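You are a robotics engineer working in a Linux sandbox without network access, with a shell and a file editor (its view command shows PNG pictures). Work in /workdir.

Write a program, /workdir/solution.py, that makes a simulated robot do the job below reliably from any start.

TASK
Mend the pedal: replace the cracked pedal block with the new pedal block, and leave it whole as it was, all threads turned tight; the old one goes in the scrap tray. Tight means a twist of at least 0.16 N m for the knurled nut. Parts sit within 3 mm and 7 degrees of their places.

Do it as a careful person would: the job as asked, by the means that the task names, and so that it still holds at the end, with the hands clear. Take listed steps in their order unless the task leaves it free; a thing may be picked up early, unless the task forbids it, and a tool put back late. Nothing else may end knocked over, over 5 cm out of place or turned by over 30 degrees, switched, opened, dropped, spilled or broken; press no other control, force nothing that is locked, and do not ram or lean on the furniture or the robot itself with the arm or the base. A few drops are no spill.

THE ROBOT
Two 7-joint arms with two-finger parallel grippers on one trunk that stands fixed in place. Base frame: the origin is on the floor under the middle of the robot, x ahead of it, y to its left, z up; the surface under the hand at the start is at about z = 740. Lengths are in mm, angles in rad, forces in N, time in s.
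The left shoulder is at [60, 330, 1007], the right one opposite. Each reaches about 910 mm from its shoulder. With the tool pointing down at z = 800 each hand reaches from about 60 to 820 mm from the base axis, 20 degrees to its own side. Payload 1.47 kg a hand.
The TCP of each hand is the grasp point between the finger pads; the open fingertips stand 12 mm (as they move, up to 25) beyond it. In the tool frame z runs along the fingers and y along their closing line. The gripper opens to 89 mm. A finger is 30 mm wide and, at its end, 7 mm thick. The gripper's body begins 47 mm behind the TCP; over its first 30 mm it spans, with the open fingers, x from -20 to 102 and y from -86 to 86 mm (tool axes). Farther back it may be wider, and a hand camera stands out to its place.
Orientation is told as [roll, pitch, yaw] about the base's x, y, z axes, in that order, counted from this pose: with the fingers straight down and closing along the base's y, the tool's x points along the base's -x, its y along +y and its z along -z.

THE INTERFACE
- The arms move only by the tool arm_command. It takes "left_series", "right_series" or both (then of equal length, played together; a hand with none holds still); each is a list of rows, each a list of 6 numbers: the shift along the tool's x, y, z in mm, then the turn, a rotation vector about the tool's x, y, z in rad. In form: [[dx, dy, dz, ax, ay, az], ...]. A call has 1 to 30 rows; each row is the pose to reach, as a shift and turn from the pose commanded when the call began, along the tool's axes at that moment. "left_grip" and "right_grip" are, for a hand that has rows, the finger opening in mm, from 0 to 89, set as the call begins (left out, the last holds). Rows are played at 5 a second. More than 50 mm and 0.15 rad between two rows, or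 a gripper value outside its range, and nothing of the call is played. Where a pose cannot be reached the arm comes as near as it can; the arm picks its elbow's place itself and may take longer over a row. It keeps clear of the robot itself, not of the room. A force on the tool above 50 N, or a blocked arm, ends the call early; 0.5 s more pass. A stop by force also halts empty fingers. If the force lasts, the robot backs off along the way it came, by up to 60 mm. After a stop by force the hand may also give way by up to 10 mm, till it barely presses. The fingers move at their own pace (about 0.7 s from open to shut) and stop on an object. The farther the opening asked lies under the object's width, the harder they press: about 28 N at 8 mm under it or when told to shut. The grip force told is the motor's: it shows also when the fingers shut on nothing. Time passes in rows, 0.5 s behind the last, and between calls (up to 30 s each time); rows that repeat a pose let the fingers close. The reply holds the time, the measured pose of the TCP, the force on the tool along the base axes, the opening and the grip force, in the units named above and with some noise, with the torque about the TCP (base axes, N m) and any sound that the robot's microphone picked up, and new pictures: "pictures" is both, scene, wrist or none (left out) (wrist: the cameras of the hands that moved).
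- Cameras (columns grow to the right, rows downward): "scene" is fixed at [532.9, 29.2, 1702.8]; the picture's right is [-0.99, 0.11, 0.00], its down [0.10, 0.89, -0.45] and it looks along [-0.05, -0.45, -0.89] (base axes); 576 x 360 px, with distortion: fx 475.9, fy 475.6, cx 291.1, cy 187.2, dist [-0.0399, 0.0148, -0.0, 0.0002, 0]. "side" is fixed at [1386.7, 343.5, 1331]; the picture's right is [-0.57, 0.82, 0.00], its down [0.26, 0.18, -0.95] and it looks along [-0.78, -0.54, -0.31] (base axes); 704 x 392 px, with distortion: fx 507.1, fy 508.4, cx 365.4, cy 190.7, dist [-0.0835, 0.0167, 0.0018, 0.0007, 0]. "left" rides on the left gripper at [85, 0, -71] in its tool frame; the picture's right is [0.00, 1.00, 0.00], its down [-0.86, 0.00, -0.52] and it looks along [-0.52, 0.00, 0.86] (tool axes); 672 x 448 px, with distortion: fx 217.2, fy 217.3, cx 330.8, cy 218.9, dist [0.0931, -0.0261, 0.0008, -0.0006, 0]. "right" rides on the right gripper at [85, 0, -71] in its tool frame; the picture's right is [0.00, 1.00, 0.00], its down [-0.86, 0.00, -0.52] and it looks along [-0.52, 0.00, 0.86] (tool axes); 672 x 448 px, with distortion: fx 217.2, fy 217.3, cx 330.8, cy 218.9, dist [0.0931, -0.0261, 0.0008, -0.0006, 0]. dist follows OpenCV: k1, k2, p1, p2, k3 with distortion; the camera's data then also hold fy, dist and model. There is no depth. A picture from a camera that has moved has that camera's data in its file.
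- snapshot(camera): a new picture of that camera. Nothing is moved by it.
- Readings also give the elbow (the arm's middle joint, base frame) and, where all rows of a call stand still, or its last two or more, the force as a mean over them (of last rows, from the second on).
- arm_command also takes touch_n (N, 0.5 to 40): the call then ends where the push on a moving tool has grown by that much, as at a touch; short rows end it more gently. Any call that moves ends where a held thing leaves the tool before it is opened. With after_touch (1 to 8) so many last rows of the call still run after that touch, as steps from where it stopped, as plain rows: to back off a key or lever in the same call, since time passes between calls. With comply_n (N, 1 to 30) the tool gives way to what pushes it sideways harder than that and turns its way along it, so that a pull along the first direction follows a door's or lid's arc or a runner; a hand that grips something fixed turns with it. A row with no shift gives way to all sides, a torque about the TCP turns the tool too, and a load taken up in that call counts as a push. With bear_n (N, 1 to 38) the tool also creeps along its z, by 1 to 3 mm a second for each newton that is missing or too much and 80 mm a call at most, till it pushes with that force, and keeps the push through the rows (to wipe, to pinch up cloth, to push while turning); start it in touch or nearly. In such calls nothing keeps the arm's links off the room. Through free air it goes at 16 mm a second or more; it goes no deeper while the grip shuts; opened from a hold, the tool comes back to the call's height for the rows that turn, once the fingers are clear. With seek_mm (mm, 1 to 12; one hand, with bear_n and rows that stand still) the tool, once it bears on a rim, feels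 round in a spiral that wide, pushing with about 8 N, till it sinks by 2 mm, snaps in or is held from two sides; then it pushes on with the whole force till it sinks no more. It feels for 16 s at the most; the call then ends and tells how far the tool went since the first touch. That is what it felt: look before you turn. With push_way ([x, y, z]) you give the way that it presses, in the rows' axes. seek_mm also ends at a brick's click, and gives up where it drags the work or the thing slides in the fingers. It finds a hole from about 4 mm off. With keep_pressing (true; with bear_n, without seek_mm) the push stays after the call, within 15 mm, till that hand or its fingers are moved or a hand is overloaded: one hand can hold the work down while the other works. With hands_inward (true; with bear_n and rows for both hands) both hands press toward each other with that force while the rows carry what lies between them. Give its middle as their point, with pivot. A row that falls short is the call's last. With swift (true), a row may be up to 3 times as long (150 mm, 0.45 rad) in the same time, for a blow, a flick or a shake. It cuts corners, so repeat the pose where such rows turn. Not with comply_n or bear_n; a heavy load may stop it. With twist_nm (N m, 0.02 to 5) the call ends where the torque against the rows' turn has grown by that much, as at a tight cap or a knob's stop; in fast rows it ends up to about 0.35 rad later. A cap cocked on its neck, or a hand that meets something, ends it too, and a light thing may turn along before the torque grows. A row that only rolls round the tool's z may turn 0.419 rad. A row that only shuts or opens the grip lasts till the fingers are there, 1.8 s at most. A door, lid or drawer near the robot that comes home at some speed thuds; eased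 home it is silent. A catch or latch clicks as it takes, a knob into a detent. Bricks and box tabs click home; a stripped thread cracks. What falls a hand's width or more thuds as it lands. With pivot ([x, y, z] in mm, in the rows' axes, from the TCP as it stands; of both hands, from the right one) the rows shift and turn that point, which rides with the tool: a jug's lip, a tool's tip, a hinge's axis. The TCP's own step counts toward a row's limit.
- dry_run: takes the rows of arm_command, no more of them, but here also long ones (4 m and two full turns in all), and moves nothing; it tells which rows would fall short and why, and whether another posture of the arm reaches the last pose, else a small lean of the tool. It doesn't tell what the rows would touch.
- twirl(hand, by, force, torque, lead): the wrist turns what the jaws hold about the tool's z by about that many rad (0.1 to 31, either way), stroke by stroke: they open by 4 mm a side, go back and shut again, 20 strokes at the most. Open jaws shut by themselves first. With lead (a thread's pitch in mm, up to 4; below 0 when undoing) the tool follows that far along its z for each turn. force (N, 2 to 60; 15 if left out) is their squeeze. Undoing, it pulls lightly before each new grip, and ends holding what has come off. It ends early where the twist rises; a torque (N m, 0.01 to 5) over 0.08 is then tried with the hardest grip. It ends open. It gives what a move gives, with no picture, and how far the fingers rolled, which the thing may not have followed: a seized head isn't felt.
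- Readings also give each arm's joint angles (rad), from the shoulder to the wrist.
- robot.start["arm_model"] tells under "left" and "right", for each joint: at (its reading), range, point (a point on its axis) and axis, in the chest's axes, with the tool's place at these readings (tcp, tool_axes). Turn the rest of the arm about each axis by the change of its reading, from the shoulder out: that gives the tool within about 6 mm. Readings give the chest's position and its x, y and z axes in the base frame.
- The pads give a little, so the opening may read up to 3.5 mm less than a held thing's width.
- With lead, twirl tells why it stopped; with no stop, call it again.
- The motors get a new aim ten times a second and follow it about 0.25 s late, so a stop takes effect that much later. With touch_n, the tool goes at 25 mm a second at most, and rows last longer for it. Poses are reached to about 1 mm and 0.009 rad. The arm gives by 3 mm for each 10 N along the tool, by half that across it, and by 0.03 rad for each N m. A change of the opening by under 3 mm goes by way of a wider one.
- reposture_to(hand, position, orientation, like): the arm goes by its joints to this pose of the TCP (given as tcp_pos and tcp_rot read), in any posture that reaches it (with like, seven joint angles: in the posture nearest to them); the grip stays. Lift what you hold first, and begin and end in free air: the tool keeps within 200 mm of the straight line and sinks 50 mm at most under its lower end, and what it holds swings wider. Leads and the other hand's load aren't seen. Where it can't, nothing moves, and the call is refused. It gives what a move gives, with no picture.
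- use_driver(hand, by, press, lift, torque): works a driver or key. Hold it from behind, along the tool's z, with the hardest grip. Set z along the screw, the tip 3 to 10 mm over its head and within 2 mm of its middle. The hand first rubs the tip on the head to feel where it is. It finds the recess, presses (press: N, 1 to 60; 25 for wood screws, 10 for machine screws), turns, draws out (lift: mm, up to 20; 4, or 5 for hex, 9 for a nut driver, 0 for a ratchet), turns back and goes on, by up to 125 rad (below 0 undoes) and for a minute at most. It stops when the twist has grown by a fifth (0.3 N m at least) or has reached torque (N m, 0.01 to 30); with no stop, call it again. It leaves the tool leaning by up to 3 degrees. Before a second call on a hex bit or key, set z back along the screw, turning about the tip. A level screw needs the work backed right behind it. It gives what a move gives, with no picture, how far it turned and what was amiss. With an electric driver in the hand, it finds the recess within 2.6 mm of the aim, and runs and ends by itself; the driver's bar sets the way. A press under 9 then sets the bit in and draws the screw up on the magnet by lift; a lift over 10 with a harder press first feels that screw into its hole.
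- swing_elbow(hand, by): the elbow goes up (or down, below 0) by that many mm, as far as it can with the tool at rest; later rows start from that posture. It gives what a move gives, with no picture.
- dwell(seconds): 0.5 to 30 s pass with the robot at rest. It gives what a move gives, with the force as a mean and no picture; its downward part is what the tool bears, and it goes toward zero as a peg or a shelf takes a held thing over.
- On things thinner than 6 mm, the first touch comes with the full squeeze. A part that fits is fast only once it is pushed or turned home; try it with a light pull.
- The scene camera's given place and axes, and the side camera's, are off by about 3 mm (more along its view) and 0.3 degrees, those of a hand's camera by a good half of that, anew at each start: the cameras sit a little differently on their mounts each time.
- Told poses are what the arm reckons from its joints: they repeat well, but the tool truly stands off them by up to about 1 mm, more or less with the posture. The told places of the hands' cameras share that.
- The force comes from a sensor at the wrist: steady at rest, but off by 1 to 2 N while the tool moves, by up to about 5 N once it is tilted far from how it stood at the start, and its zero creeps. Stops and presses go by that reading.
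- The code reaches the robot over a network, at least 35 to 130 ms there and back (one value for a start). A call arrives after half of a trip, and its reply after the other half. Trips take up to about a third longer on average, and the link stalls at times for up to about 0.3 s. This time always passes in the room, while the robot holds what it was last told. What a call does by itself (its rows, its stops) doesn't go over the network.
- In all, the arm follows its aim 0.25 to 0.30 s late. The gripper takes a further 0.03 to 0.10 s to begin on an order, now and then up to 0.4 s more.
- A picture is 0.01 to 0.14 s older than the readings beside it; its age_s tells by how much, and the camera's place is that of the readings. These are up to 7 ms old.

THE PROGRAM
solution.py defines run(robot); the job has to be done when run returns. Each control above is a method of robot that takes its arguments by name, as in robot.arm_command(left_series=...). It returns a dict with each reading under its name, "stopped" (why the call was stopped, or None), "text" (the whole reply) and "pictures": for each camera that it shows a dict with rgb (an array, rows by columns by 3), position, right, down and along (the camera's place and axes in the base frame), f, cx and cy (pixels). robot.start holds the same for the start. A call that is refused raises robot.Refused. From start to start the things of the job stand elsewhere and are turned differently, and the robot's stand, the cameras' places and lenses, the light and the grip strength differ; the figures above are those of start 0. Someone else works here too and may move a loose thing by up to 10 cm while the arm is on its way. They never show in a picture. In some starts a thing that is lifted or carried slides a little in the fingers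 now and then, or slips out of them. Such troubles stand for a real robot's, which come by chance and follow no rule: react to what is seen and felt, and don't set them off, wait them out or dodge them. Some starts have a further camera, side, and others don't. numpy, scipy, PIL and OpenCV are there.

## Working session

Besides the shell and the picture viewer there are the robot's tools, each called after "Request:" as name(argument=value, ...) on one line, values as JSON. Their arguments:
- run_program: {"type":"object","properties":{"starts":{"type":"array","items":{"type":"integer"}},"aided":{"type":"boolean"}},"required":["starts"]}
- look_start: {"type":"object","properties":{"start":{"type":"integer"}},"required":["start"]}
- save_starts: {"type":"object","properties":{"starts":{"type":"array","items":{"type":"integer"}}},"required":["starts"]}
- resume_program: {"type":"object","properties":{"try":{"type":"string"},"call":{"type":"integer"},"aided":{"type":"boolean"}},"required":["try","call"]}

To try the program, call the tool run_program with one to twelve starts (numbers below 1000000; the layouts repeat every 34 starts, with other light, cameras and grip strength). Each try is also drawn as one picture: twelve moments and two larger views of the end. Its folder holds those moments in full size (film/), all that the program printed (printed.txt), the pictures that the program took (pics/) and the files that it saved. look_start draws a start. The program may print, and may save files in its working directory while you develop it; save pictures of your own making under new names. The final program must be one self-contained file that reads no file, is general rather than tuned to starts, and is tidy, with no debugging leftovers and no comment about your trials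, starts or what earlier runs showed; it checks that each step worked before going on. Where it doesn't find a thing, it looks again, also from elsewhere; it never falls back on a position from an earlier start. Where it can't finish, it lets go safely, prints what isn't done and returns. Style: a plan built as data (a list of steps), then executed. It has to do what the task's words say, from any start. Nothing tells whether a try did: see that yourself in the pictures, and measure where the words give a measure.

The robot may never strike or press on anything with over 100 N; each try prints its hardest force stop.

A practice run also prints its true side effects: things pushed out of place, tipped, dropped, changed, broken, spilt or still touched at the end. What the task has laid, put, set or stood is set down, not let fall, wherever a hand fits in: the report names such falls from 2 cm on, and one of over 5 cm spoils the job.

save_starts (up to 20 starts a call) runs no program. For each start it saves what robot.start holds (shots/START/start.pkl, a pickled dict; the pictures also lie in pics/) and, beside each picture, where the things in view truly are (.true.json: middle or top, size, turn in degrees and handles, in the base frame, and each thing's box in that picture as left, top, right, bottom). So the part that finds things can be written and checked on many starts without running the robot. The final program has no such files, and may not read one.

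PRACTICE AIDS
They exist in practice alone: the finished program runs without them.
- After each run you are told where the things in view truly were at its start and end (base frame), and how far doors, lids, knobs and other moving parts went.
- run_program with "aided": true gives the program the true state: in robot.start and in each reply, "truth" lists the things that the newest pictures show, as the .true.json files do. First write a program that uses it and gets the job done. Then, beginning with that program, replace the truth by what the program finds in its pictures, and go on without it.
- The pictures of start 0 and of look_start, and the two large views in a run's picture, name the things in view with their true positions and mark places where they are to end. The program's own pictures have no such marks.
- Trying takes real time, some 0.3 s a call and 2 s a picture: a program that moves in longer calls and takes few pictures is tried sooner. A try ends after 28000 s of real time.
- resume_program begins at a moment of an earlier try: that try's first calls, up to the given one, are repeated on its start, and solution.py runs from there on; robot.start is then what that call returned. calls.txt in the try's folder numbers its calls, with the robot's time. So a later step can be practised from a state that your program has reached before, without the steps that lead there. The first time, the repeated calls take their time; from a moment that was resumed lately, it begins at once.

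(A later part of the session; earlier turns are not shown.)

```bash
cd /workdir && cat src/dbg.py dev/drop2.py dev/t_near.py dev/t_fallen.py dev/edit.py; cat dev/t_ways.py | head -60; ls runs | tail -30
```

```text
# ======== development only ========
import pickle, sys, traceback
class _Rec:
    def __init__(s, robot):
        s.r=robot; s.start=robot.start; s.Refused=robot.Refused; s.f=open('trace.txt','w'); s.pics=[]; s.job=None; s.n=0; s.t=0; s.last=robot.start
    def who(s):
        fr=sys._getframe(3); o=[]
        while fr and fr.f_code.co_name not in ('attempt','run'):
            o.append(fr.f_code.co_name); fr=fr.f_back
        return '.'.join(x for x in o[::-1] if x not in ('command','move','go'))
    def note(s,x): s.f.write(x+'\n'); s.f.flush()
    def __getattr__(s,name):
        def call(**kw):
            s.n+=1; who=s.who()
            try: r=getattr(s.r,name)(**kw)
            except s.Refused as e:
                s.note(f'{s.n} REFUSED {who} {name} {kw} {e}'); raise
            h=kw.get('hand') or ('left' if 'left_series' in kw else 'right' if 'right_series' in kw else s.job.arm.side)
            if name=='snapshot':
                a=s.job.arm; T=[t for t in r.get('truth') or [] if 'centre' in t and any(k in t['name'] for k in ('block','knurled nut','end plate','tray'))]
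                pic=r['pictures'][kw['camera']]
                s.pics.append(dict(n=s.n,tag=who,pic={k:v for k,v in pic.items() if k!='rgb'},jpg=cv2.imencode('.png',pic['rgb'])[1],p=a.position,R=a.rotation,w=a.width,truth=T,mount=a.mount_error,
                    centre=s.job.centre,angle=s.job.angle,parts={k:(p.place,p.foot,p.axes) for k,p in s.job.parts.items()}))
                ld=s.job.load; x=''
                if ld and T:
                    c=a.position+a.rotation@(ld.middle)
                    t=min(T,key=lambda t:np.linalg.norm(t['centre']-c))
                    x=f" held {t['name']} off(tool)={np.round((t['centre']-c)@a.rotation,1)} tilt={t['tilt']}"
                elif T and 'look_round' in who:
                    t=min(T,key=lambda t:apart(t['centre'],a.position)); x=f" under {t['name']} {t['centre']} tilt={t['tilt']}"
                s.note(f"{s.n} PIC{len(s.pics)-1} {who}{x}")
            elif name!='dry_run':
                s.t=r['t']; rows=kw.get(h+'_series')
                o={k:v for k,v in kw.items() if 'series' not in k and k!='hand'}
                s.note(f"{s.n} t={r['t']} {who} {o} rows={len(rows) if rows else 0} p={r[h+'_tcp_pos']} r={r[h+'_tcp_rot']} F={r[h+'_force']} w={r[h+'_gripper_width']} gf={r[h+'_finger_force']} q7={r[h+'_joint angles'][6]}"
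                       +(f" STOP {r['stopped']}" if r['stopped'] else '')+(' SHORT '+r['text'][:200] if 'reach' in r['text'] else '')+''.join(f' {k}={r[k]}' for k in ('fingers rolled','sound','sounds') if k in r)
                       +(' TEXT '+r['text'][:400] if 'seek_mm' in kw else ''))
            return r
        return call
CHECK_TIGHT=False
def check_tight(rec):
    j=rec.job; a=j.arm
    for name in ('first nut','second nut'):
        nut=j.parts[name]
        if nut.place!='pedal' or nut.turned_in<20 or j.parts['new block'].place!='pedal': return
        def yaw():
            a.look(); T=[t for t in rec.pics[-1]['truth'] if 'nut' in t['name'] and apart(t['centre'],j.seat(name))<5]
            return T and T[0]['yaw']
        j.reach_round_nut(nut,0.3); y0=yaw(); a.grip(0); a.grip(0); t0=a.reading[a.side+'_wrist_torque'][2]; w=a.twist
        a.roll(-0.45,0.016,twist_nm=0.165); st=a.stopped; t1=a.reading[a.side+'_wrist_torque'][2]; w-=a.twist
        a.grip(32); print('TIGHT',name,y0,yaw(),'rolled %.2f'%w,t0,t1,bool(st))
    j.rise()
_ff=Job.find_fallen
def _find_fallen(job,part):
    _ff(job,part)
    T=[t for e in job.robot.pics[-3:] for t in e['truth']]
    t=min(T,key=lambda t:np.linalg.norm(t['centre']-part.middle),default=None)
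    print('FOUND',part.name,part.place,'tilt %.0f'%np.degrees(np.arccos(part.axes[2,2].clip(-1,1))),t and (t['name'][:7],t['tilt'],np.round(part.middle-t['centre']).astype(int).tolist()))
Job.find_fallen=_find_fallen
_bo=Job.bring_over_seat
def _bring(job,part,yaw):
    _bo(job,part,yaw); keep=job.arm.reading
    if 'truth' in job.robot.start: job.arm.look()
Job.bring_over_seat=_bring
_run=run
def run(robot):
    rec=_Rec(robot); init=Job.__init__
    def hook(self,r): init(self,r); rec.job=self
    Job.__init__=hook
    global print
    import builtins
    def print(*a):
        builtins.print(f'[{rec.n} t={rec.t}]',*a); rec.note('PRINT '+' '.join(map(str,a)))
    try:
        _run(rec)
        if CHECK_TIGHT: check_tight(rec)
    except Exception: builtins.print(traceback.format_exc()[-1200:]); rec.note(traceback.format_exc())
    finally: pickle.dump(rec.pics,open('log.pkl','wb'))


# ======== development only: deliberate drops, to try the recovery ========
_travel=Job.travel
DROPPED=set(); TUMBLE=0.6
def _dropping_travel(job,point,rotation,grip=None,height=0.0):
    part,arm=job.load,job.arm
    if part and part.name not in DROPPED:
        DROPPED.add(part.name)
        rng=np.random.default_rng(int(job.centre[0]*100)+len(part.name)+ord(part.name[0]))
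        job.rise()
        if rng.random()<TUMBLE:
            spot,yaw=job.free_spot(part)
            _travel(job,*job.pose_for(part,spot,yaw)); base=arm.aim_rotation
            for _ in range(200):
                axis=base[:,0]*rng.choice([-1,1]) if part.kind is PLATE else heading(rng.uniform(0,6.3))
                rot=turned(axis,rng.uniform(0.8,1.05) if part.kind is not BLOCK else 0.6)@base
                p=spot-at_height(rot@part.middle,(part.points@rot[2]).min())+rng.uniform(*{18:(35,60),15:(45,80),72:(10,20)}[part.kind.height])*UP
                if job.clearance(p+hand_points(40)@rot.T)>15 and (p+hand_points(40)@rot.T)[:,2].min()>spot[2]+10 and arm.slack(p,rot)>10:
                    arm.move(at_height(p,arm.aim[2]),rot); arm.move(p,rot,step=15); break
            arm.grip(part.kind.width+25); print('TUMBLE',part.name)
        else:
            p=at_height(arm.position+rng.uniform(0.4,1.0)*(point-arm.position),job.travel_height())
            if part.name=='new block': p=at_height(arm.position+rng.uniform(0,0.5)*(point-arm.position),job.travel_height())
            rot=turned(heading(rng.uniform(0,6.3)),rng.uniform(0.03,0.25))@arm.aim_rotation
            arm.move(p,rot); arm.grip(part.kind.width+4); print('DROP',part.name)
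        part.put('lost',job.level(arm.position,0),STANDING)
        raise Setback('dropped')
    _travel(job,point,rotation,grip,height)
Job.travel=_dropping_travel
GONE=set()
_attempt=attempt
def attempt(job,step):
    if step.arguments and step.arguments[0] in GONE: return True
    if 'screw on' in step.what and GONE or 'tighten' in step.what or 'check the' in step.what: return True
    ok=_attempt(job,step)
    if not ok and step.arguments:
        GONE.add(step.arguments[0]); _attempt(job,LET_GO); print('GONE',step.what); return True
    return ok
ATTEMPTS=4
import sys,time,re; sys.path.insert(0,'/workdir/dev')
from t_ways import *
def found_cases(pref='017'):
    out=[]
    for d in sorted(glob.glob(f'/workdir/runs/{pref}_*')):
        run=d.split('/')[-1]; L=log(run)
        for l in open(d+'/printed.txt'):
            m=re.match(r"\[(\d+) t=[\d.]+\] FOUND ([a-z]+ [a-z]+) (\w+) tilt (\d+)",l)
            if not m: continue
            near=[e for e in L if e['n']<=int(m[1])][-3:]
            key={'nut':'knurled nut','plate':'pedal end plate'}.get(m[2].split()[1]) or {'new':'pedal block','cracked':'cracked pedal block'}[m[2].split()[0]]
            T=[t for e in near for t in e['truth'] if t['name']==key]
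            t=min(T,key=lambda t:apart(t['centre'],near[1]['p']),default=None)
            if t and apart(t['centre'],near[1]['p'])<40: out.append(dict(run=run,n=int(m[1]),name=m[2],said=int(m[4]),near=near,centre=np.array(t['centre']),tilt=t['tilt'],yaw=t['yaw']))
    return out
JOBS={}
def job_for(c):
    j=JOBS.get(c['run']) or JOBS.setdefault(c['run'],make_job(c['run']))
    for k,(place,foot,axes) in c['near'][0]['parts'].items():
        if foot is not None: j.parts[k].put(place,foot,axes)
    return j
if __name__=='__main__':
    C=found_cases(); pickle.dump(C,open('/tmp/cases2.pkl','wb')); rows=[]
    for c in C:
        if 'nut' in c['name'] and abs(c['said']-c['tilt'])>9:
            j=job_for(c); ims=[]
            for v,m in j.silhouettes([view(e) for e in c['near']],j.parts[c['name']]).masks:
                q=v.project(c['centre']); hs=25*v.picture['f']/((c['centre']-v.origin)@v.axes[2]); k=55/hs
                M=np.float32([[k,0,55-q[0]*k],[0,k,55-q[1]*k]])
                ims+=[cv2.warpAffine(np.ascontiguousarray(v.picture['rgb'][...,::-1]),M,(110,110),flags=2),cv2.cvtColor(cv2.warpAffine(np.uint8(m*127+127),M,(110,110)),8)]
                cv2.putText(ims[-2],'h%.0f'%(v.origin[2]-740),(2,106),0,0.4,(0,255,0),1)
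            r=np.hstack(ims); cv2.putText(r,f"{c['run'][-3:]} {c['tilt']}>{c['said']}",(2,12),0,0.4,(0,255,0),1); rows.append(r)
    while len(rows)%2: rows.append(rows[0]*0)
    cv2.imwrite('/tmp/v.png',np.vstack([np.hstack(rows[k:k+2]) for k in range(0,len(rows),2)]))
import sys,time; sys.path.insert(0,'/workdir/dev')
from t_ways import *
C=pickle.load(open('/tmp/cases.pkl','rb')); jobs={}
np.set_printoptions(precision=0)
for c in C:
    if sys.argv[1] not in c['name'] or len(c['far'])<3: continue
    j=jobs.get(c['run']) or jobs.setdefault(c['run'],make_job(c['run']))
    for k,(place,foot,axes) in c['far'][0]['parts'].items():
        if foot is not None: j.parts[k].put(place,foot,axes)
    p=j.parts[c['name']]; last=j.level(c['drop'],0); t=time.time()
    far=j.silhouettes([view(e) for e in c['far']],p)
    spots=far.spots(j.level(last,14),lambda q:j.could_hold(q,last))
    F=sorted((far.fit(s,j.floor_under) for s in spots),key=lambda f:-f[0])
    mid=lambda f:f[1]+f[2][:,2]*p.kind.height/2
    out=f"{c['run'][-3:]} t{c['tilt']} z{c['centre'][2]:.0f} ok={int(j.could_hold(c['centre'][None],last)[0])} far "+' '.join(f"{f[0]:.2f}{'*' if apart(mid(f),c['centre'])<20 else ''}" for f in F[:4])+f" {time.time()-t:.0f}s"
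    good=[f for f in F if apart(mid(f),c['centre'])<20]
    if c['near']:
        f=j.silhouettes([view(e) for e in c['near']],p).fit(mid(good[0]) if good else c['centre'],j.floor_under)
        out+=f" | near {f[0]:.2f} {mid(f)-c['centre']} t{np.degrees(np.arccos(f[2][2,2].clip(-1,1))):.0f}"
        pass
        pass
    print(out,flush=True)
def sub(path, pairs):
    path='/workdir/src/'+path
    s=open(path).read()
    for a,b in pairs:
        assert s.count(a)==1,(s.count(a),a)
        s=s.replace(a,b)
    open(path,'w').write(s)
def between(path,a,b):
    s=open('/workdir/src/'+path).read()
    i=s.index(a); return s[i:s.index(b,i)]
import sys,time; sys.path.insert(0,'/workdir/dev')
from lib import *
from S import *
np.set_printoptions(precision=2,suppress=True,linewidth=200)
def make_job(run):
    L=log(run); pre=[e for e in L if e['tag'].startswith(('find_pedal','measure'))][-4:]
    e1=[e for e in L if not e['tag'].startswith(('find_pedal','measure'))][0]
    class R: start=pickle.load(open(f'/workdir/shots/{int(run.split("start")[1])%34}/start.pkl','rb'))
    j=Job(R); j.centre,j.angle=e1['centre'],e1['angle']
    j.arm=min(j.arms,key=lambda a:apart(a.shoulder,j.centre))
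    j.views=[view(e) for e in pre]; j.table=TableMap(j.views,j.centre)
    for v in j.views[::-1]: j.note_tray(v)
    for p in j.parts.values(): p.put('pedal',j.seat(p.name),STANDING)
    return j
if __name__=='__main__':
    j=make_job('016_start119')
    for name in ('first nut','end plate','new block'):
        p=j.parts[name]
        p.hold([0,0,30],FINGERS_DOWN,p.kind.width); spot,_=j.free_spot(p)
        for li,lie in enumerate(p.kind.lies):
            for a in ((0,1.5,-1.5,3.1) if li else (0,)):
                axes=turned(UP,j.arm.bearing(spot)+a)@lie
                pts=np.vstack(p.kind.pieces)@axes.T
                p.put('fallen',spot-at_height(axes[:,2]*p.kind.height/2,pts[:,2].min()),axes)
                t=time.time(); W=sorted(j.ways_to_take(p,p.kind.rests),key=lambda w:w[0])
                if not W: print(name,li,a,'none'); continue
                c,pos,rot,h=W[0]
                lean=lambda r:np.arcsin(r[2,0])
                out=f"{name} lie{li} a={a} n={len(W)} cost={c:.0f} twist={wrap(yaw_of(rot)-j.arm.easy_yaw(spot)):.2f} lean={lean(rot):.2f} w={h.width} mid={h.middle} -> lean={lean(h.release):.2f} cant={np.arcsin(h.release[2,1]):.2f} tilt={np.arccos((h.release@h.axes)[2,2].clip(-1,1)):.2f} {time.time()-t:.1f}s"
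                p.hold(h.foot,h.axes,h.width,h.release); t=time.time()
                s,yaw=j.free_spot(p); pos,rot=j.pose_for(p,s,yaw)
                print(out,f"| twist {wrap(yaw-j.arm.easy_yaw(s)):.1f} drop {(pos+p.points@rot.T)[:,2].min()-s[2]:.1f} {time.time()-t:.1f}s")
        p.put('pedal',j.seat(name),STANDING)
015_start112
015_start113
015_start114
015_start121
015_start125
015_start81
016_start117
016_start118
016_start119
016_start120
016_start122
016_start124
016_start126
016_start127
016_start128
016_start129
016_start130
016_start131
017_start117
017_start118
017_start119
017_start120
017_start122
017_start124
017_start126
017_start127
017_start128
017_start129
017_start130
017_start131
```

```bash
cd /workdir && cat dev/lib.py dev/show.py; for s in 122 130; do echo == $s; cat runs/017_start$s/printed.txt | cut -c1-170; done
```

```text
import pickle,cv2,numpy as np,sys
sys.path.insert(0,'/workdir')
import importlib.util
import glob
src=''.join(open(f).read() for f in sorted(glob.glob('/workdir/src/p?_*.py')))
import types
S=types.ModuleType('S'); sys.modules['S']=S; exec(compile(src,'S','exec'),S.__dict__)
def log(run): return pickle.load(open(f'/workdir/runs/{run}/log.pkl','rb'))
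def view(e):
    pic=dict(e['pic'],rgb=cv2.imdecode(e['jpg'],1))
    return S.View(pic,True,e['mount'])
import pickle,sys,cv2,numpy as np
# usage: show.py run idx[,idx] [crop x0 y0 x1 y1] [scale]
L=pickle.load(open(f'runs/{sys.argv[1]}/log.pkl','rb'))
ims=[]
for i in map(int,sys.argv[2].split(',')):
    im=cv2.imdecode(L[i]['jpg'],1)[...,::-1]
    if len(sys.argv)>3:
        x0,y0,x1,y1=map(int,sys.argv[3:7]); sc=float(sys.argv[7])
        im=cv2.resize(im[y0:y1,x0:x1],None,fx=sc,fy=sc,interpolation=cv2.INTER_CUBIC)
    im=np.ascontiguousarray(im); cv2.putText(im,f"{i} {L[i]['tag'][-30:]}",(3,14),0,0.45,(0,255,0),1)
    ims.append(im)
n=max(1,min(len(ims),1400//ims[0].shape[1]))
while len(ims)%n: ims.append(ims[0]*0)
cv2.imwrite('/tmp/v.png',np.vstack([np.hstack(ims[k:k+n]) for k in range(0,len(ims),n)]))
== 122
[45 t=102.1] DROP first nut
[45 t=102.1] take off the first nut: dropped
[71 t=141.8] FOUND first nut fallen tilt 90 ('knurled', 90, [0, -1, 0])
[116 t=222.1] FOUND first nut table tilt 0 ('knurled', 0, [-1, -1, 0])
[144 t=300.8] DROP second nut
[144 t=300.8] take off the second nut: dropped
[170 t=336.8] FOUND second nut table tilt 0 ('knurled', 0, [-1, 0, 0])
[183 t=357.7] TUMBLE end plate
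[183 t=357.7] take off the end plate: dropped
[211 t=400.3] FOUND end plate table tilt 0 ('pedal e', 0, [0, 0, -1])
[224 t=426.5] TUMBLE cracked block
[224 t=426.5] put the cracked block in the scrap tray: dropped
[250 t=465.6] FOUND cracked block fallen tilt 90 ('cracked', 90, [0, -1, 0])
[284 t=524.9] TUMBLE new block
[284 t=524.9] put on the new block: dropped
[309 t=555.4] FOUND new block fallen tilt 90 ('pedal b', 90, [0, 1, 0])
[363 t=646.3] put on the new block: the new block is nowhere to be seen
[399 t=698.0] put on the new block: the new block is nowhere to be seen
[435 t=752.0] put on the new block: the new block is nowhere to be seen
[436 t=756.1] GONE put on the new block
[462 t=790.9] The pedal is mended, and the cracked block is in the scrap tray.
== 130
[48 t=108.0] TUMBLE first nut
[48 t=108.0] take off the first nut: dropped
[76 t=150.1] FOUND first nut fallen tilt 52 ('knurled', 49, [-1, 0, 1])
[118 t=228.1] FOUND first nut table tilt 0 ('knurled', 0, [0, 0, 1])
[146 t=314.6] take off the second nut: the second nut isn't between the fingers
[168 t=344.6] FOUND second nut fallen tilt 180 ('knurled', 180, [-1, -1, 1])
[180 t=373.7] TUMBLE second nut
[180 t=373.7] take off the second nut: dropped
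[289 t=544.2] FOUND second nut fallen tilt 93 ('knurled', 90, [0, -1, 2])
[333 t=621.1] FOUND second nut table tilt 0 ('knurled', 0, [0, -1, 1])
[346 t=642.9] TUMBLE end plate
[346 t=642.9] take off the end plate: dropped
[374 t=687.2] FOUND end plate table tilt 0 ('pedal e', 0, [0, 0, 0])
[386 t=713.5] TUMBLE cracked block
[386 t=713.5] put the cracked block in the scrap tray: dropped
[413 t=752.1] FOUND cracked block table tilt 0 ('cracked', 0, [0, -1, 1])
[446 t=812.7] DROP new block
[446 t=812.7] put on the new block: dropped
[472 t=850.4] FOUND new block fallen tilt 86 ('pedal b', 96, [1, 0, 1])
[515 t=922.0] FOUND new block fallen tilt 90 ('pedal b', 90, [0, 0, 1])
[606 t=1071.3] put on the new block: the new block is nowhere to be seen
[642 t=1126.6] put on the new block: the new block is nowhere to be seen
[697 t=1207.8] put on the new block: the new block is nowhere to be seen
[698 t=1211.6] GONE put on the new block
[724 t=1247.4] The pedal is mended, and the cracked block is in the scrap tray.
```

```bash
cd /workdir && awk '$1>=309 && $1<=345' runs/017_start122/trace.txt | cut -c1-230; echo; awk '$1>=515 && $1<=560' runs/017_start130/trace.txt | cut -c1-230
```

```text
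309 PIC46 put_on.fetch.put_by._find_fallen.find_fallen.look_round under pedal block [439.0, -127.0, 752.0] tilt=90
310 t=559.7 put_on.fetch.put_by.take_fallen._dropping_travel.travel.rise {} rows=2 p=[453.4, -112.1, 909.9] r=[0.017, -0.007, -2.103] F=[-0.3, 0.0, 0.0] w=60.3 gf=0.1 q7=2.501 SHORT t: 559.7
311 t=560.6 put_on.fetch.put_by.take_fallen._dropping_travel.travel {} rows=1 p=[455.8, -110.8, 926.9] r=[0.021, -0.015, -2.095] F=[-0.4, 0.0, -0.2] w=60.3 gf=0.1 q7=2.464
312 t=563.0 put_on.fetch.put_by.take_fallen._dropping_travel.travel.sweep {'left_grip': 40.0} rows=8 p=[437.0, -97.5, 924.8] r=[-0.004, -0.361, -1.478] F=[0.8, 0.7, 0.1] w=40.3 gf=0.1 q7=3.058
313 t=566.0 put_on.fetch.put_by.take_fallen.lower {} rows=12 p=[435.6, -98.8, 802.2] r=[-0.004, -0.36, -1.482] F=[0.1, 0.7, 0.1] w=40.3 gf=0.1 q7=3.06
314 t=569.3 put_on.fetch.put_by.take_fallen.feel_down {'touch_n': 5.0} rows=13 p=[435.4, -98.8, 770.4] r=[-0.004, -0.36, -1.482] F=[0.2, 0.5, 0.0] w=40.3 gf=0.1 q7=3.065
315 t=570.5 put_on.fetch.put_by.take_fallen.shut_on.grip {'left_grip': 0.0} rows=1 p=[435.3, -98.1, 770.3] r=[-0.004, -0.36, -1.482] F=[0.3, 0.4, 0.1] w=23.9 gf=23.9 q7=3.065
316 t=571.7 put_on.fetch.put_by.take_fallen {} rows=3 p=[436.0, -98.3, 790.1] r=[-0.004, -0.36, -1.482] F=[0.2, 0.6, -0.6] w=23.9 gf=23.9 q7=3.042
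317 t=575.1 put_on.fetch.put_by.set_aside._dropping_travel.travel.rise {} rows=9 p=[436.7, -98.4, 964.3] r=[-0.004, -0.36, -1.482] F=[0.4, 0.8, -0.5] w=23.9 gf=23.5 q7=2.887
318 t=580.0 put_on.fetch.put_by.set_aside._dropping_travel.travel.sweep {} rows=21 p=[638.5, 279.7, 966.1] r=[-0.004, 0.002, 2.54] F=[-0.1, 0.6, -0.7] w=23.9 gf=24.4 q7=0.079
319 t=582.6 put_on.fetch.put_by.set_aside._dropping_travel.travel {} rows=10 p=[638.2, 279.4, 965.1] r=[-0.009, 1.215, 2.533] F=[1.6, 0.5, -1.0] w=23.9 gf=23.9 q7=0.304
320 PIC47 put_on.fetch.put_by.set_aside.look held pedal block off(tool)=[-4.3 -0.5  0.2] tilt=180
321 t=586.1 put_on.fetch.put_by.set_aside.set_down.lower {} rows=12 p=[638.2, 279.4, 840.1] r=[-0.005, 1.213, 2.538] F=[1.3, 0.3, -0.8] w=23.9 gf=24.1 q7=0.442
322 t=589.9 put_on.fetch.put_by.set_aside.set_down.feel_down {'touch_n': 3.0} rows=18 p=[638.7, 279.9, 807.7] r=[-0.005, 1.213, 2.536] F=[1.8, 0.1, -0.1] w=23.9 gf=23.7 q7=0.41 STOP stopped in row 16 (left hand): the force on the 
323 t=590.9 put_on.fetch.put_by.set_aside.set_down.let_go.grip {'left_grip': 37.0} rows=1 p=[638.7, 279.9, 807.6] r=[-0.007, 1.215, 2.534] F=[1.2, 0.3, -0.4] w=37.2 gf=0.1 q7=0.41
324 t=592.4 put_on.fetch.put_by.set_aside.set_down.let_go {} rows=4 p=[638.7, 279.7, 845.5] r=[-0.009, 1.213, 2.533] F=[1.1, 0.1, -0.5] w=37.2 gf=0.0 q7=0.428
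325 t=594.0 put_on.fetch.put_by._find_fallen.find_fallen.look_round._dropping_travel.travel.rise {} rows=5 p=[638.3, 279.2, 925.5] r=[-0.009, 1.213, 2.534] F=[1.2, 0.1, -0.4] w=37.2 gf=0.0 q7=0.468
326 t=596.6 put_on.fetch.put_by._find_fallen.find_fallen.look_round._dropping_travel.travel.rise {} rows=10 p=[638.8, 279.9, 925.5] r=[0.0, -0.007, 2.543] F=[-0.3, 0.5, 0.0] w=37.2 gf=0.2 q7=0.042
327 t=597.6 put_on.fetch.put_by._find_fallen.find_fallen.look_round._dropping_travel.travel {} rows=1 p=[639.0, 280.2, 960.3] r=[-0.002, -0.005, 2.541] F=[-0.2, 0.3, 0.0] w=37.2 gf=0.0 q7=0.019
328 t=599.0 put_on.fetch.put_by._find_fallen.find_fallen.look_round._dropping_travel.travel.sweep.roll {'left_grip': 60.0} rows=4 p=[638.9, 280.0, 960.1] r=[0.0, 0.003, 1.138] F=[-0.2, 0.5, 0.1] w=60.1 gf=0.0 q7=-1.325
329 t=600.0 put_on.fetch.put_by._find_fallen.find_fallen.look_round._dropping_travel.travel.sweep {'left_grip': 60.0} rows=1 p=[654.0, 269.1, 959.7] r=[0.002, 0.001, 1.139] F=[-0.2, 0.3, 0.2] w=60.1 gf=0.1 q7=-1.339
330 PIC48 put_on.fetch.put_by._find_fallen.find_fallen.look_round under pedal block [653.0, 270.0, 776.0] tilt=180
331 t=601.7 put_on.fetch.put_by._find_fallen.find_fallen.look_round._dropping_travel.travel.sweep.roll {'left_grip': 60.0} rows=5 p=[654.4, 269.7, 959.0] r=[0.002, -0.007, 3.042] F=[-0.3, 0.4, 0.1] w=60.1 gf=0.0 q7=0.492
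332 t=602.5 put_on.fetch.put_by._find_fallen.find_fallen.look_round._dropping_travel.travel.sweep {'left_grip': 60.0} rows=1 p=[654.6, 269.6, 959.4] r=[0.002, -0.005, 3.039] F=[-0.3, 0.2, -0.1] w=60.1 gf=0.0 q7=0.487
333 PIC49 put_on.fetch.put_by._find_fallen.find_fallen.look_round under pedal block [653.0, 270.0, 776.0] tilt=180
334 t=604.2 put_on.fetch.put_by._find_fallen.find_fallen.look_round._dropping_travel.travel.sweep.roll {'left_grip': 60.0} rows=5 p=[654.4, 269.0, 959.4] r=[-0.002, 0.004, -1.339] F=[-0.3, 0.3, 0.2] w=60.1 gf=0.1 q7=2.283
335 t=605.0 put_on.fetch.put_by._find_fallen.find_fallen.look_round._dropping_travel.travel.sweep {'left_grip': 60.0} rows=1 p=[654.4, 269.1, 959.7] r=[-0.002, 0.002, -1.342] F=[-0.3, 0.2, 0.0] w=60.1 gf=0.0 q7=2.279
336 PIC50 put_on.fetch.put_by._find_fallen.find_fallen.look_round under pedal block [653.0, 270.0, 776.0] tilt=180
337 t=611.2 put_on.fetch.put_by._find_fallen.find_fallen.look_round._dropping_travel.travel.sweep.roll {'left_grip': 60.0} rows=9 p=[654.4, 269.1, 959.8] r=[-0.003, 0.002, 1.439] F=[-0.2, 0.0, 0.2] w=60.1 gf=0.1 q7=-1.047
338 t=612.8 put_on.fetch.put_by._find_fallen.find_fallen.look_round._dropping_travel.travel.sweep {'left_grip': 60.0} rows=5 p=[649.1, 448.9, 960.0] r=[0.002, 0.002, 1.438] F=[-0.1, -0.1, 0.4] w=60.1 gf=0.0 q7=-1.346
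339 PIC51 put_on.fetch.put_by._find_fallen.find_fallen.look_round under pedal block [653.0, 270.0, 776.0] tilt=180
340 t=614.5 put_on.fetch.put_by._find_fallen.find_fallen.look_round._dropping_travel.travel.sweep.roll {'left_grip': 60.0} rows=5 p=[649.5, 449.1, 960.1] r=[-0.002, 0.0, -2.934] F=[-0.1, 0.2, 0.4] w=60.1 gf=0.1 q7=0.497
341 t=615.4 put_on.fetch.put_by._find_fallen.find_fallen.look_round._dropping_travel.travel.sweep {'left_grip': 60.0} rows=1 p=[649.3, 449.0, 959.8] r=[0.0, -0.002, -2.94] F=[0.0, 0.2, 0.1] w=60.1 gf=0.0 q7=0.492
342 PIC52 put_on.fetch.put_by._find_fallen.find_fallen.look_round under pedal block [653.0, 270.0, 776.0] tilt=180
343 t=617.2 put_on.fetch.put_by._find_fallen.find_fallen.look_round._dropping_travel.travel.sweep.roll {'left_grip': 60.0} rows=5 p=[650.0, 449.2, 959.1] r=[0.002, -0.002, -1.043] F=[-0.4, -0.2, 0.2] w=60.1 gf=0.1 q7=2.279
344 t=618.0 put_on.fetch.put_by._find_fallen.find_fallen.look_round._dropping_travel.travel.sweep {'left_grip': 60.0} rows=1 p=[650.1, 449.7, 959.5] r=[0.004, -0.002, -1.045] F=[-0.3, 0.2, 0.0] w=60.1 gf=0.2 q7=2.276
345 PIC53 put_on.fetch.put_by._find_fallen.find_fallen.look_round under pedal block [653.0, 270.0, 776.0] tilt=180

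515 PIC81 put_on.fetch.put_by._find_fallen.find_fallen.look_round under pedal block [557.0, 283.0, 752.0] tilt=90
516 t=926.4 put_on.fetch.put_by.take_fallen._dropping_travel.travel.rise {} rows=6 p=[556.3, 283.8, 927.4] r=[0.002, 0.0, -1.337] F=[0.1, 0.3, -0.4] w=60.1 gf=0.0 q7=1.806
517 t=928.2 put_on.fetch.put_by.take_fallen._dropping_travel.travel.sweep.roll {'left_grip': 40.0} rows=5 p=[556.6, 283.5, 927.1] r=[-0.002, 0.002, 2.979] F=[0.1, 0.0, -0.7] w=40.0 gf=0.1 q7=-0.126
518 t=929.6 put_on.fetch.put_by.take_fallen._dropping_travel.travel.sweep {'left_grip': 40.0} rows=3 p=[584.6, 278.5, 927.0] r=[0.0, -0.36, 2.976] F=[0.3, 0.1, -0.4] w=40.0 gf=0.1 q7=-0.208
519 t=932.6 put_on.fetch.put_by.take_fallen.lower {} rows=12 p=[584.3, 278.1, 804.2] r=[0.0, -0.36, 2.976] F=[-0.2, 0.4, -0.6] w=40.0 gf=0.0 q7=-0.225
520 t=935.9 put_on.fetch.put_by.take_fallen.feel_down {'touch_n': 5.0} rows=13 p=[584.1, 278.6, 771.5] r=[0.0, -0.36, 2.976] F=[0.1, 0.4, -0.5] w=40.0 gf=0.0 q7=-0.232
521 t=937.1 put_on.fetch.put_by.take_fallen.shut_on.grip {'left_grip': 0.0} rows=1 p=[584.2, 278.7, 771.8] r=[0.0, -0.36, 2.976] F=[0.0, 0.2, 0.0] w=24.0 gf=26.4 q7=-0.232
522 t=938.4 put_on.fetch.put_by.take_fallen {} rows=3 p=[584.4, 278.6, 791.3] r=[0.0, -0.36, 2.976] F=[-0.2, 0.5, -0.9] w=24.0 gf=25.7 q7=-0.239
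523 t=941.4 put_on.fetch.put_by.set_aside._dropping_travel.travel.rise {} rows=9 p=[584.2, 278.7, 966.1] r=[0.0, -0.36, 2.976] F=[-0.1, 0.2, -0.9] w=24.0 gf=25.3 q7=-0.195
524 t=943.4 put_on.fetch.put_by.set_aside._dropping_travel.travel.sweep {} rows=7 p=[651.0, 268.7, 966.7] r=[-0.001, 0.0, 2.524] F=[-0.1, 0.1, -0.9] w=24.0 gf=26.0 q7=-0.623
525 t=946.3 put_on.fetch.put_by.set_aside._dropping_travel.travel {} rows=10 p=[650.6, 268.9, 966.0] r=[-0.002, 1.21, 2.522] F=[-0.1, 0.5, -0.7] w=24.0 gf=26.1 q7=-2.37
526 PIC82 put_on.fetch.put_by.set_aside.look held pedal block off(tool)=[ 0.1 -0.   0.2] tilt=0
527 t=949.8 put_on.fetch.put_by.set_aside.set_down.lower {} rows=12 p=[651.5, 268.7, 840.5] r=[-0.004, 1.21, 2.52] F=[0.4, 0.4, -0.9] w=24.0 gf=26.0 q7=-2.646
528 t=954.0 put_on.fetch.put_by.set_aside.set_down.feel_down {'touch_n': 3.0} rows=18 p=[651.3, 268.6, 803.5] r=[-0.004, 1.21, 2.52] F=[0.5, 0.3, -0.4] w=24.0 gf=25.6 q7=-2.707 STOP stopped in row 18 (left hand): the force on the 
529 t=955.1 put_on.fetch.put_by.set_aside.set_down.let_go.grip {'left_grip': 37.0} rows=1 p=[651.3, 268.6, 803.5] r=[-0.004, 1.21, 2.52] F=[0.4, 0.2, -0.5] w=37.2 gf=0.0 q7=-2.707
530 t=956.5 put_on.fetch.put_by.set_aside.set_down.let_go {} rows=4 p=[650.4, 268.5, 841.2] r=[-0.004, 1.21, 2.52] F=[0.3, 0.2, -0.8] w=37.2 gf=0.0 q7=-2.646
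531 t=958.2 put_on.fetch.put_by._find_fallen.find_fallen.look_round._dropping_travel.travel.rise {} rows=5 p=[651.1, 268.9, 927.0] r=[-0.002, 1.208, 2.522] F=[-0.2, 0.2, -0.8] w=37.2 gf=0.0 q7=-2.466
532 t=961.0 put_on.fetch.put_by._find_fallen.find_fallen.look_round._dropping_travel.travel.rise {} rows=10 p=[650.8, 268.4, 927.2] r=[-0.002, -0.002, 2.524] F=[-0.2, 0.5, -0.5] w=37.2 gf=0.0 q7=-0.658
533 t=961.8 put_on.fetch.put_by._find_fallen.find_fallen.look_round._dropping_travel.travel {} rows=1 p=[650.8, 268.6, 960.0] r=[-0.002, -0.002, 2.524] F=[0.1, 0.2, -0.9] w=37.2 gf=0.0 q7=-0.646
534 t=963.3 put_on.fetch.put_by._find_fallen.find_fallen.look_round._dropping_travel.travel.sweep.roll {'left_grip': 60.0} rows=4 p=[651.2, 268.4, 961.6] r=[-0.002, -0.002, 1.122] F=[0.1, 0.6, -0.2] w=60.1 gf=0.0 q7=-1.99
535 t=964.3 put_on.fetch.put_by._find_fallen.find_fallen.look_round._dropping_travel.travel.sweep {'left_grip': 60.0} rows=1 p=[666.6, 258.0, 960.7] r=[-0.001, -0.003, 1.129] F=[-0.1, 0.4, -0.5] w=60.1 gf=0.0 q7=-1.97
536 PIC83 put_on.fetch.put_by._find_fallen.find_fallen.look_round under pedal block [667.0, 257.0, 776.0] tilt=0
537 t=966.0 put_on.fetch.put_by._find_fallen.find_fallen.look_round._dropping_travel.travel.sweep.roll {'left_grip': 60.0} rows=5 p=[666.8, 257.5, 960.7] r=[0.002, 0.004, 3.023] F=[0.1, 0.5, -0.7] w=60.1 gf=0.1 q7=-0.175
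538 t=966.9 put_on.fetch.put_by._find_fallen.find_fallen.look_round._dropping_travel.travel.sweep {'left_grip': 60.0} rows=1 p=[666.8, 257.7, 960.9] r=[0.003, 0.004, 3.021] F=[-0.2, 0.4, -0.4] w=60.1 gf=0.1 q7=-0.178
539 PIC84 put_on.fetch.put_by._find_fallen.find_fallen.look_round under pedal block [667.0, 257.0, 776.0] tilt=0
540 t=968.6 put_on.fetch.put_by._find_fallen.find_fallen.look_round._dropping_travel.travel.sweep.roll {'left_grip': 60.0} rows=5 p=[666.8, 258.1, 960.6] r=[0.0, -0.002, -1.356] F=[-0.2, 0.3, -0.3] w=60.1 gf=0.0 q7=1.616
541 t=969.5 put_on.fetch.put_by._find_fallen.find_fallen.look_round._dropping_travel.travel.sweep {'left_grip': 60.0} rows=1 p=[666.9, 258.1, 960.7] r=[0.0, -0.004, -1.358] F=[0.0, 0.2, -0.5] w=60.1 gf=0.1 q7=1.614
542 PIC85 put_on.fetch.put_by._find_fallen.find_fallen.look_round under pedal block [667.0, 257.0, 776.0] tilt=0
543 t=975.1 put_on.fetch.put_by._find_fallen.find_fallen.look_round._dropping_travel.travel.sweep.roll {'left_grip': 60.0} rows=9 p=[666.2, 257.7, 961.6] r=[0.004, 0.002, 1.407] F=[-0.3, 0.5, 0.2] w=60.1 gf=0.0 q7=-1.702
544 t=976.8 put_on.fetch.put_by._find_fallen.find_fallen.look_round._dropping_travel.travel.sweep {'left_grip': 60.0} rows=5 p=[664.5, 438.1, 961.8] r=[0.002, 0.004, 1.412] F=[-0.1, 0.4, -0.4] w=60.1 gf=0.0 q7=-2.019
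545 PIC86 put_on.fetch.put_by._find_fallen.find_fallen.look_round under pedal block [667.0, 257.0, 776.0] tilt=0
546 t=978.5 put_on.fetch.put_by._find_fallen.find_fallen.look_round._dropping_travel.travel.sweep.roll {'left_grip': 60.0} rows=5 p=[664.5, 438.5, 961.6] r=[0.0, -0.004, -2.957] F=[0.2, 0.0, -0.4] w=60.1 gf=0.0 q7=-0.206
547 t=979.4 put_on.fetch.put_by._find_fallen.find_fallen.look_round._dropping_travel.travel.sweep {'left_grip': 60.0} rows=1 p=[664.3, 438.4, 961.3] r=[0.0, -0.003, -2.96] F=[0.1, -0.1, -0.4] w=60.1 gf=0.0 q7=-0.211
548 PIC87 put_on.fetch.put_by._find_fallen.find_fallen.look_round under pedal block [667.0, 257.0, 776.0] tilt=0
549 t=981.1 put_on.fetch.put_by._find_fallen.find_fallen.look_round._dropping_travel.travel.sweep.roll {'left_grip': 60.0} rows=5 p=[664.9, 438.2, 961.4] r=[0.002, -0.003, -1.068] F=[0.1, 0.5, -0.3] w=60.1 gf=0.0 q7=1.569
550 t=981.9 put_on.fetch.put_by._find_fallen.find_fallen.look_round._dropping_travel.travel.sweep {'left_grip': 60.0} rows=1 p=[664.8, 438.4, 961.3] r=[0.002, -0.002, -1.068] F=[0.2, 0.1, -0.9] w=60.1 gf=0.1 q7=1.567
551 PIC88 put_on.fetch.put_by._find_fallen.find_fallen.look_round under pedal block [667.0, 257.0, 776.0] tilt=0
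552 t=988.1 put_on.fetch.put_by._find_fallen.find_fallen.look_round._dropping_travel.travel.sweep.roll {'left_grip': 60.0} rows=11 p=[663.7, 438.1, 961.4] r=[0.001, -0.002, 1.0] F=[0.2, 0.3, -0.3] w=60.1 gf=0.0 q7=-2.407
553 t=991.3 put_on.fetch.put_by._find_fallen.find_fallen.look_round._dropping_travel.travel.sweep {'left_grip': 60.0} rows=9 p=[622.7, 83.7, 960.3] r=[0.0, 0.002, 0.829] F=[-0.2, 0.2, -0.4] w=60.1 gf=0.1 q7=-1.934
554 PIC89 put_on.fetch.put_by._find_fallen.find_fallen.look_round under pedal block [582.0, 101.0, 826.0] tilt=0
555 t=993.9 put_on.fetch.put_by._find_fallen.find_fallen.look_round._dropping_travel.travel.sweep.roll {'left_grip': 60.0} rows=5 p=[622.2, 83.3, 960.8] r=[0.003, 0.003, 2.725] F=[0.0, 0.5, -0.3] w=60.1 gf=0.0 q7=-0.131
556 t=994.7 put_on.fetch.put_by._find_fallen.find_fallen.look_round._dropping_travel.travel.sweep {'left_grip': 60.0} rows=1 p=[622.2, 83.3, 960.8] r=[0.003, 0.003, 2.725] F=[-0.2, 0.3, -0.2] w=60.1 gf=0.1 q7=-0.133
557 PIC90 put_on.fetch.put_by._find_fallen.find_fallen.look_round under pedal block [582.0, 101.0, 826.0] tilt=0
558 t=996.5 put_on.fetch.put_by._find_fallen.find_fallen.look_round._dropping_travel.travel.sweep.roll {'left_grip': 60.0} rows=5 p=[623.1, 82.9, 961.4] r=[0.002, 0.0, -1.649] F=[0.2, 0.2, -0.5] w=60.1 gf=0.0 q7=1.672
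559 t=997.3 put_on.fetch.put_by._find_fallen.find_fallen.look_round._dropping_travel.travel.sweep {'left_grip': 60.0} rows=1 p=[623.2, 82.9, 961.4] r=[0.002, 0.0, -1.649] F=[0.0, 0.3, -0.7] w=60.1 gf=0.0 q7=1.672
560 PIC91 put_on.fetch.put_by._find_fallen.find_fallen.look_round under pedal block [582.0, 101.0, 826.0] tilt=0
```

```bash
cd /workdir && python dev/show.py 017_start122 48,49,50,83 && cp /tmp/v.png /tmp/v1.png && python dev/show.py 017_start130 83,84,85,88
```

```text
(no output)
```

View /tmp/v.png

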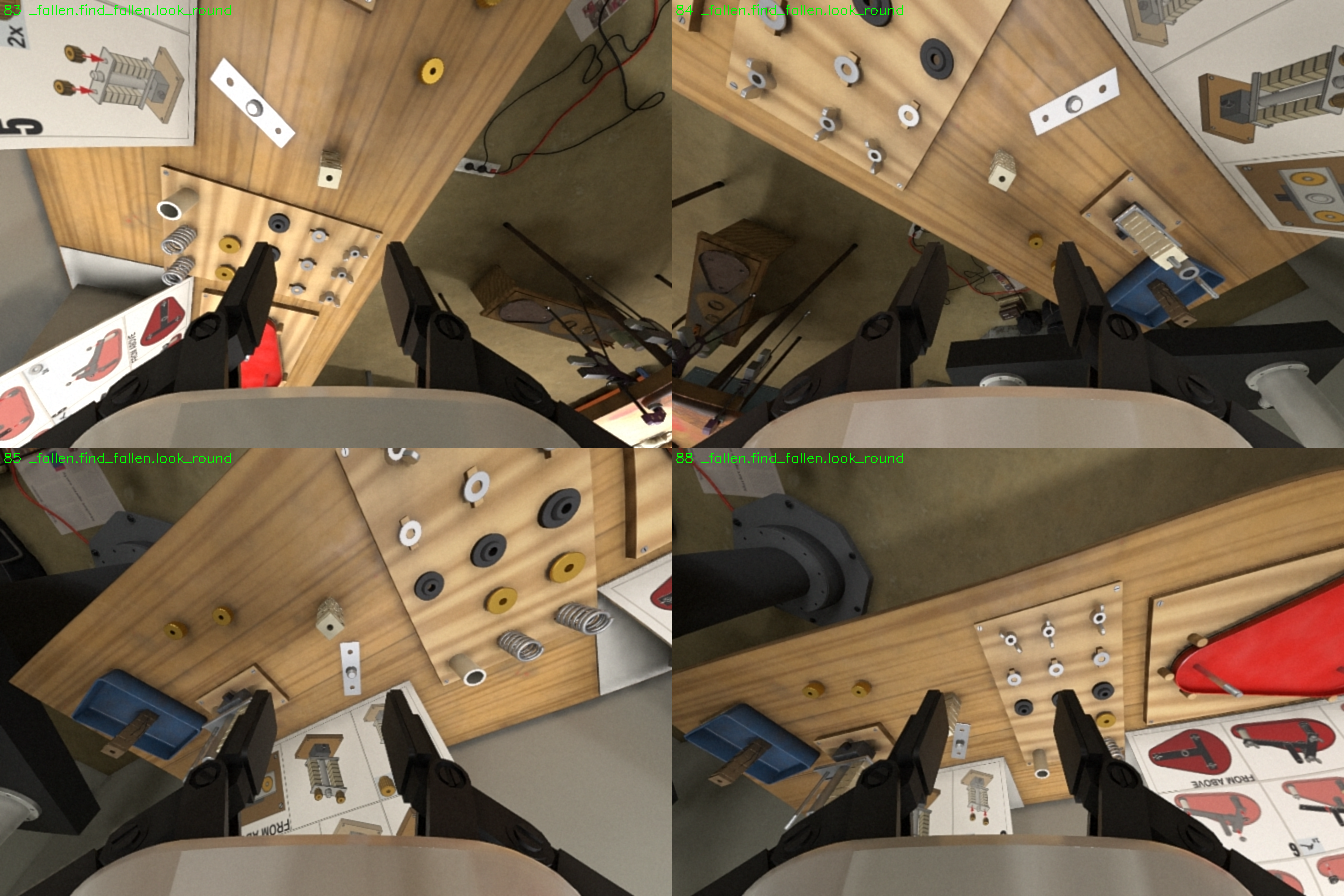

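```bash
cd /workdir && for s in 117 124 119 120; do echo == $s; cat runs/017_start$s/printed.txt | cut -c1-130; done
```

```text
== 117
[46 t=100.2] TUMBLE first nut
[46 t=100.2] take off the first nut: dropped
[74 t=137.9] FOUND first nut fallen tilt 177 ('knurled', 180, [-1, 1, 2])
[118 t=210.9] FOUND first nut fallen tilt 90 ('knurled', 90, [0, -1, 1])
[162 t=290.7] FOUND first nut table tilt 0 ('knurled', 0, [0, 0, 0])
[191 t=368.2] TUMBLE second nut
[191 t=368.2] take off the second nut: dropped
[211 t=396.5] FOUND second nut table tilt 0 ('knurled', 180, [0, -1, 0])
[220 t=408.5] DROP end plate
[220 t=408.5] take off the end plate: dropped
[246 t=442.2] FOUND end plate table tilt 0 ('pedal e', 0, [1, 0, 0])
[256 t=460.8] DROP cracked block
[256 t=460.8] put the cracked block in the scrap tray: dropped
[282 t=494.5] FOUND cracked block fallen tilt 65 ('cracked', 60, [0, -1, 0])
[314 t=547.8] DROP new block
[314 t=547.8] put on the new block: dropped
[355 t=601.6] FOUND new block fallen tilt 90 ('pedal b', 90, [-2, 1, 2])
[398 t=669.9] FOUND new block fallen tilt 90 ('pedal b', 90, [0, -1, 0])
[441 t=740.0] FOUND new block table tilt 0 ('pedal b', 0, [0, -1, 0])
[515 t=844.0] screw on the second nut: the second nut stands where the hand can't take it as usual
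[521 t=860.9] screw on the second nut: the fingers missed the second nut
[541 t=892.7] FOUND second nut table tilt 0 ('knurled', 180, [0, 0, 0])
[541 t=892.7] screw on the second nut: the second nut stands where the hand can't take it as usual
[547 t=909.5] screw on the second nut: the fingers missed the second nut
[549 t=912.5] GONE screw on the second nut
[549 t=912.5] The pedal is mended, and the cracked block is in the scrap tray.
== 124
[46 t=99.8] TUMBLE first nut
[46 t=99.8] take off the first nut: dropped
[74 t=142.2] FOUND first nut fallen tilt 180 ('knurled', 180, [0, 0, 2])
[117 t=218.2] FOUND first nut fallen tilt 87 ('knurled', 90, [-1, 0, 1])
[159 t=284.6] FOUND first nut fallen tilt 90 ('knurled', 90, [0, 1, 1])
[204 t=365.6] FOUND first nut table tilt 0 ('knurled', 0, [-1, 0, 1])
[233 t=443.6] TUMBLE second nut
[233 t=443.6] take off the second nut: dropped
[307 t=556.1] FOUND second nut table tilt 0 ('knurled', 180, [-1, 1, 1])
[317 t=572.9] DROP end plate
[317 t=572.9] take off the end plate: dropped
[343 t=607.9] FOUND end plate fallen tilt 178 ('pedal e', 180, [-1, 1, 3])
[387 t=684.5] FOUND end plate table tilt 0 ('pedal e', 0, [-1, 1, 0])
[397 t=704.0] DROP cracked block
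[397 t=704.0] put the cracked block in the scrap tray: dropped
[423 t=740.1] FOUND cracked block fallen tilt 90 ('cracked', 90, [0, 2, 1])
[455 t=795.2] DROP new block
[455 t=795.2] put on the new block: dropped
[479 t=826.1] FOUND new block fallen tilt 90 ('pedal b', 90, [-1, 1, 1])
[521 t=901.0] FOUND new block table tilt 0 ('pedal b', 180, [0, 1, 1])
[591 t=1008.7] screw on the second nut: the second nut doesn't keep its place
[616 t=1053.5] screw on the second nut: the second nut doesn't keep its place
[641 t=1098.2] screw on the second nut: the second nut doesn't keep its place
[666 t=1142.9] screw on the second nut: the second nut doesn't keep its place
[667 t=1144.0] GONE screw on the second nut
[667 t=1144.0] The pedal is mended, and the cracked block is in the scrap tray.
== 119
[48 t=108.1] TUMBLE first nut
[48 t=108.1] take off the first nut: dropped
[76 t=147.1] FOUND first nut fallen tilt 90 ('knurled', 90, [0, 1, 0])
[116 t=214.7] FOUND first nut fallen tilt 87 ('knurled', 90, [0, 0, 0])
[160 t=290.4] FOUND first nut table tilt 0 ('knurled', 0, [0, 0, -1])
[191 t=377.2] TUMBLE second nut
[191 t=377.2] take off the second nut: dropped
[219 t=418.8] FOUND second nut fallen tilt 90 ('knurled', 90, [1, 1, 0])
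[228 t=440.3] take off the second nut: the second nut has left the fingers
[253 t=477.5] FOUND second nut fallen tilt 84 ('knurled', 90, [1, 0, 0])
[271 t=512.3] take off the second nut: row 1 steps farther than a row can; nothing moved
[297 t=555.0] FOUND second nut fallen tilt 96 ('knurled', 90, [0, 0, 0])
[339 t=625.0] FOUND second nut table tilt 0 ('knurled', 90, [0, 1, -3])
[352 t=646.1] TUMBLE end plate
[352 t=646.1] take off the end plate: dropped
[380 t=688.1] FOUND end plate table tilt 0 ('pedal e', 0, [1, 1, -1])
[390 t=708.8] DROP cracked block
[390 t=708.8] put the cracked block in the scrap tray: dropped
[408 t=730.0] FOUND cracked block fallen tilt 63 ('cracked', 43, [-10, 5, -23])
[408 t=730.0] put the cracked block in the scrap tray: the hand has no way to the cracked block
[427 t=755.6] FOUND cracked block fallen tilt 63 ('cracked', 43, [-9, 5, -23])
[427 t=755.6] put the cracked block in the scrap tray: the hand has no way to the cracked block
[449 t=787.5] FOUND cracked block fallen tilt 63 ('cracked', 43, [-8, 6, -23])
[449 t=787.5] put the cracked block in the scrap tray: the hand has no way to the cracked block
[450 t=791.9] GONE put the cracked block in the scrap tray
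[465 t=814.3] TUMBLE new block
[465 t=814.3] put on the new block: dropped
[491 t=854.6] FOUND new block fallen tilt 90 ('pedal b', 90, [0, 0, -1])
[535 t=925.8] FOUND new block table tilt 0 ('pedal b', 180, [1, 1, -1])
[583 t=994.7] The pedal is mended, and the cracked block is in the scrap tray.
== 120
[48 t=107.0] TUMBLE first nut
[48 t=107.0] take off the first nut: dropped
[76 t=147.5] FOUND first nut fallen tilt 84 ('knurled', 90, [-2, -1, 1])
[83 t=162.8] take off the first nut: the fingers missed the first nut
[111 t=206.4] FOUND first nut fallen tilt 79 ('knurled', 90, [-3, -1, 0])
[118 t=221.7] take off the first nut: the fingers missed the first nut
[146 t=266.0] FOUND first nut fallen tilt 90 ('knurled', 90, [0, 0, 0])
[190 t=341.8] FOUND first nut table tilt 0 ('knurled', 0, [0, 1, 0])
[221 t=428.7] TUMBLE second nut
[221 t=428.7] take off the second nut: dropped
[249 t=470.2] FOUND second nut fallen tilt 90 ('knurled', 49, [0, 3, 0])
[256 t=486.1] take off the second nut: the fingers missed the second nut
[283 t=525.1] FOUND second nut fallen tilt 90 ('knurled', 50, [1, 3, 0])
[290 t=541.2] take off the second nut: the fingers missed the second nut
[317 t=579.8] FOUND second nut fallen tilt 90 ('knurled', 90, [-1, 1, 0])
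[361 t=655.0] FOUND second nut table tilt 0 ('knurled', 0, [0, 1, 0])
[374 t=675.8] TUMBLE end plate
[374 t=675.8] take off the end plate: dropped
[402 t=717.9] FOUND end plate table tilt 0 ('pedal e', 0, [0, 1, 0])
[412 t=736.2] DROP cracked block
[412 t=736.2] put the cracked block in the scrap tray: dropped
[435 t=764.4] FOUND cracked block fallen tilt 90 ('scrap t', 0, [69, -55, -3])
[435 t=764.4] put the cracked block in the scrap tray: the hand has no way to the cracked block
[460 t=796.6] FOUND cracked block fallen tilt 90 ('scrap t', 0, [72, -52, -3])
[460 t=796.6] put the cracked block in the scrap tray: the hand has no way to the cracked block
[485 t=829.9] FOUND cracked block fallen tilt 90 ('cracked', 90, [-31, -83, 0])
[485 t=829.9] put the cracked block in the scrap tray: the hand has no way to the cracked block
[487 t=834.7] GONE put the cracked block in the scrap tray
[503 t=859.6] TUMBLE new block
[503 t=859.6] put on the new block: dropped
[529 t=897.5] FOUND new block fallen tilt 90 ('pedal b', 90, [-1, 1, 0])
[573 t=969.6] FOUND new block table tilt 0 ('pedal b', 0, [0, 2, 0])
[620 t=1041.7] The pedal is mended, and the cracked block is in the scrap tray.
```

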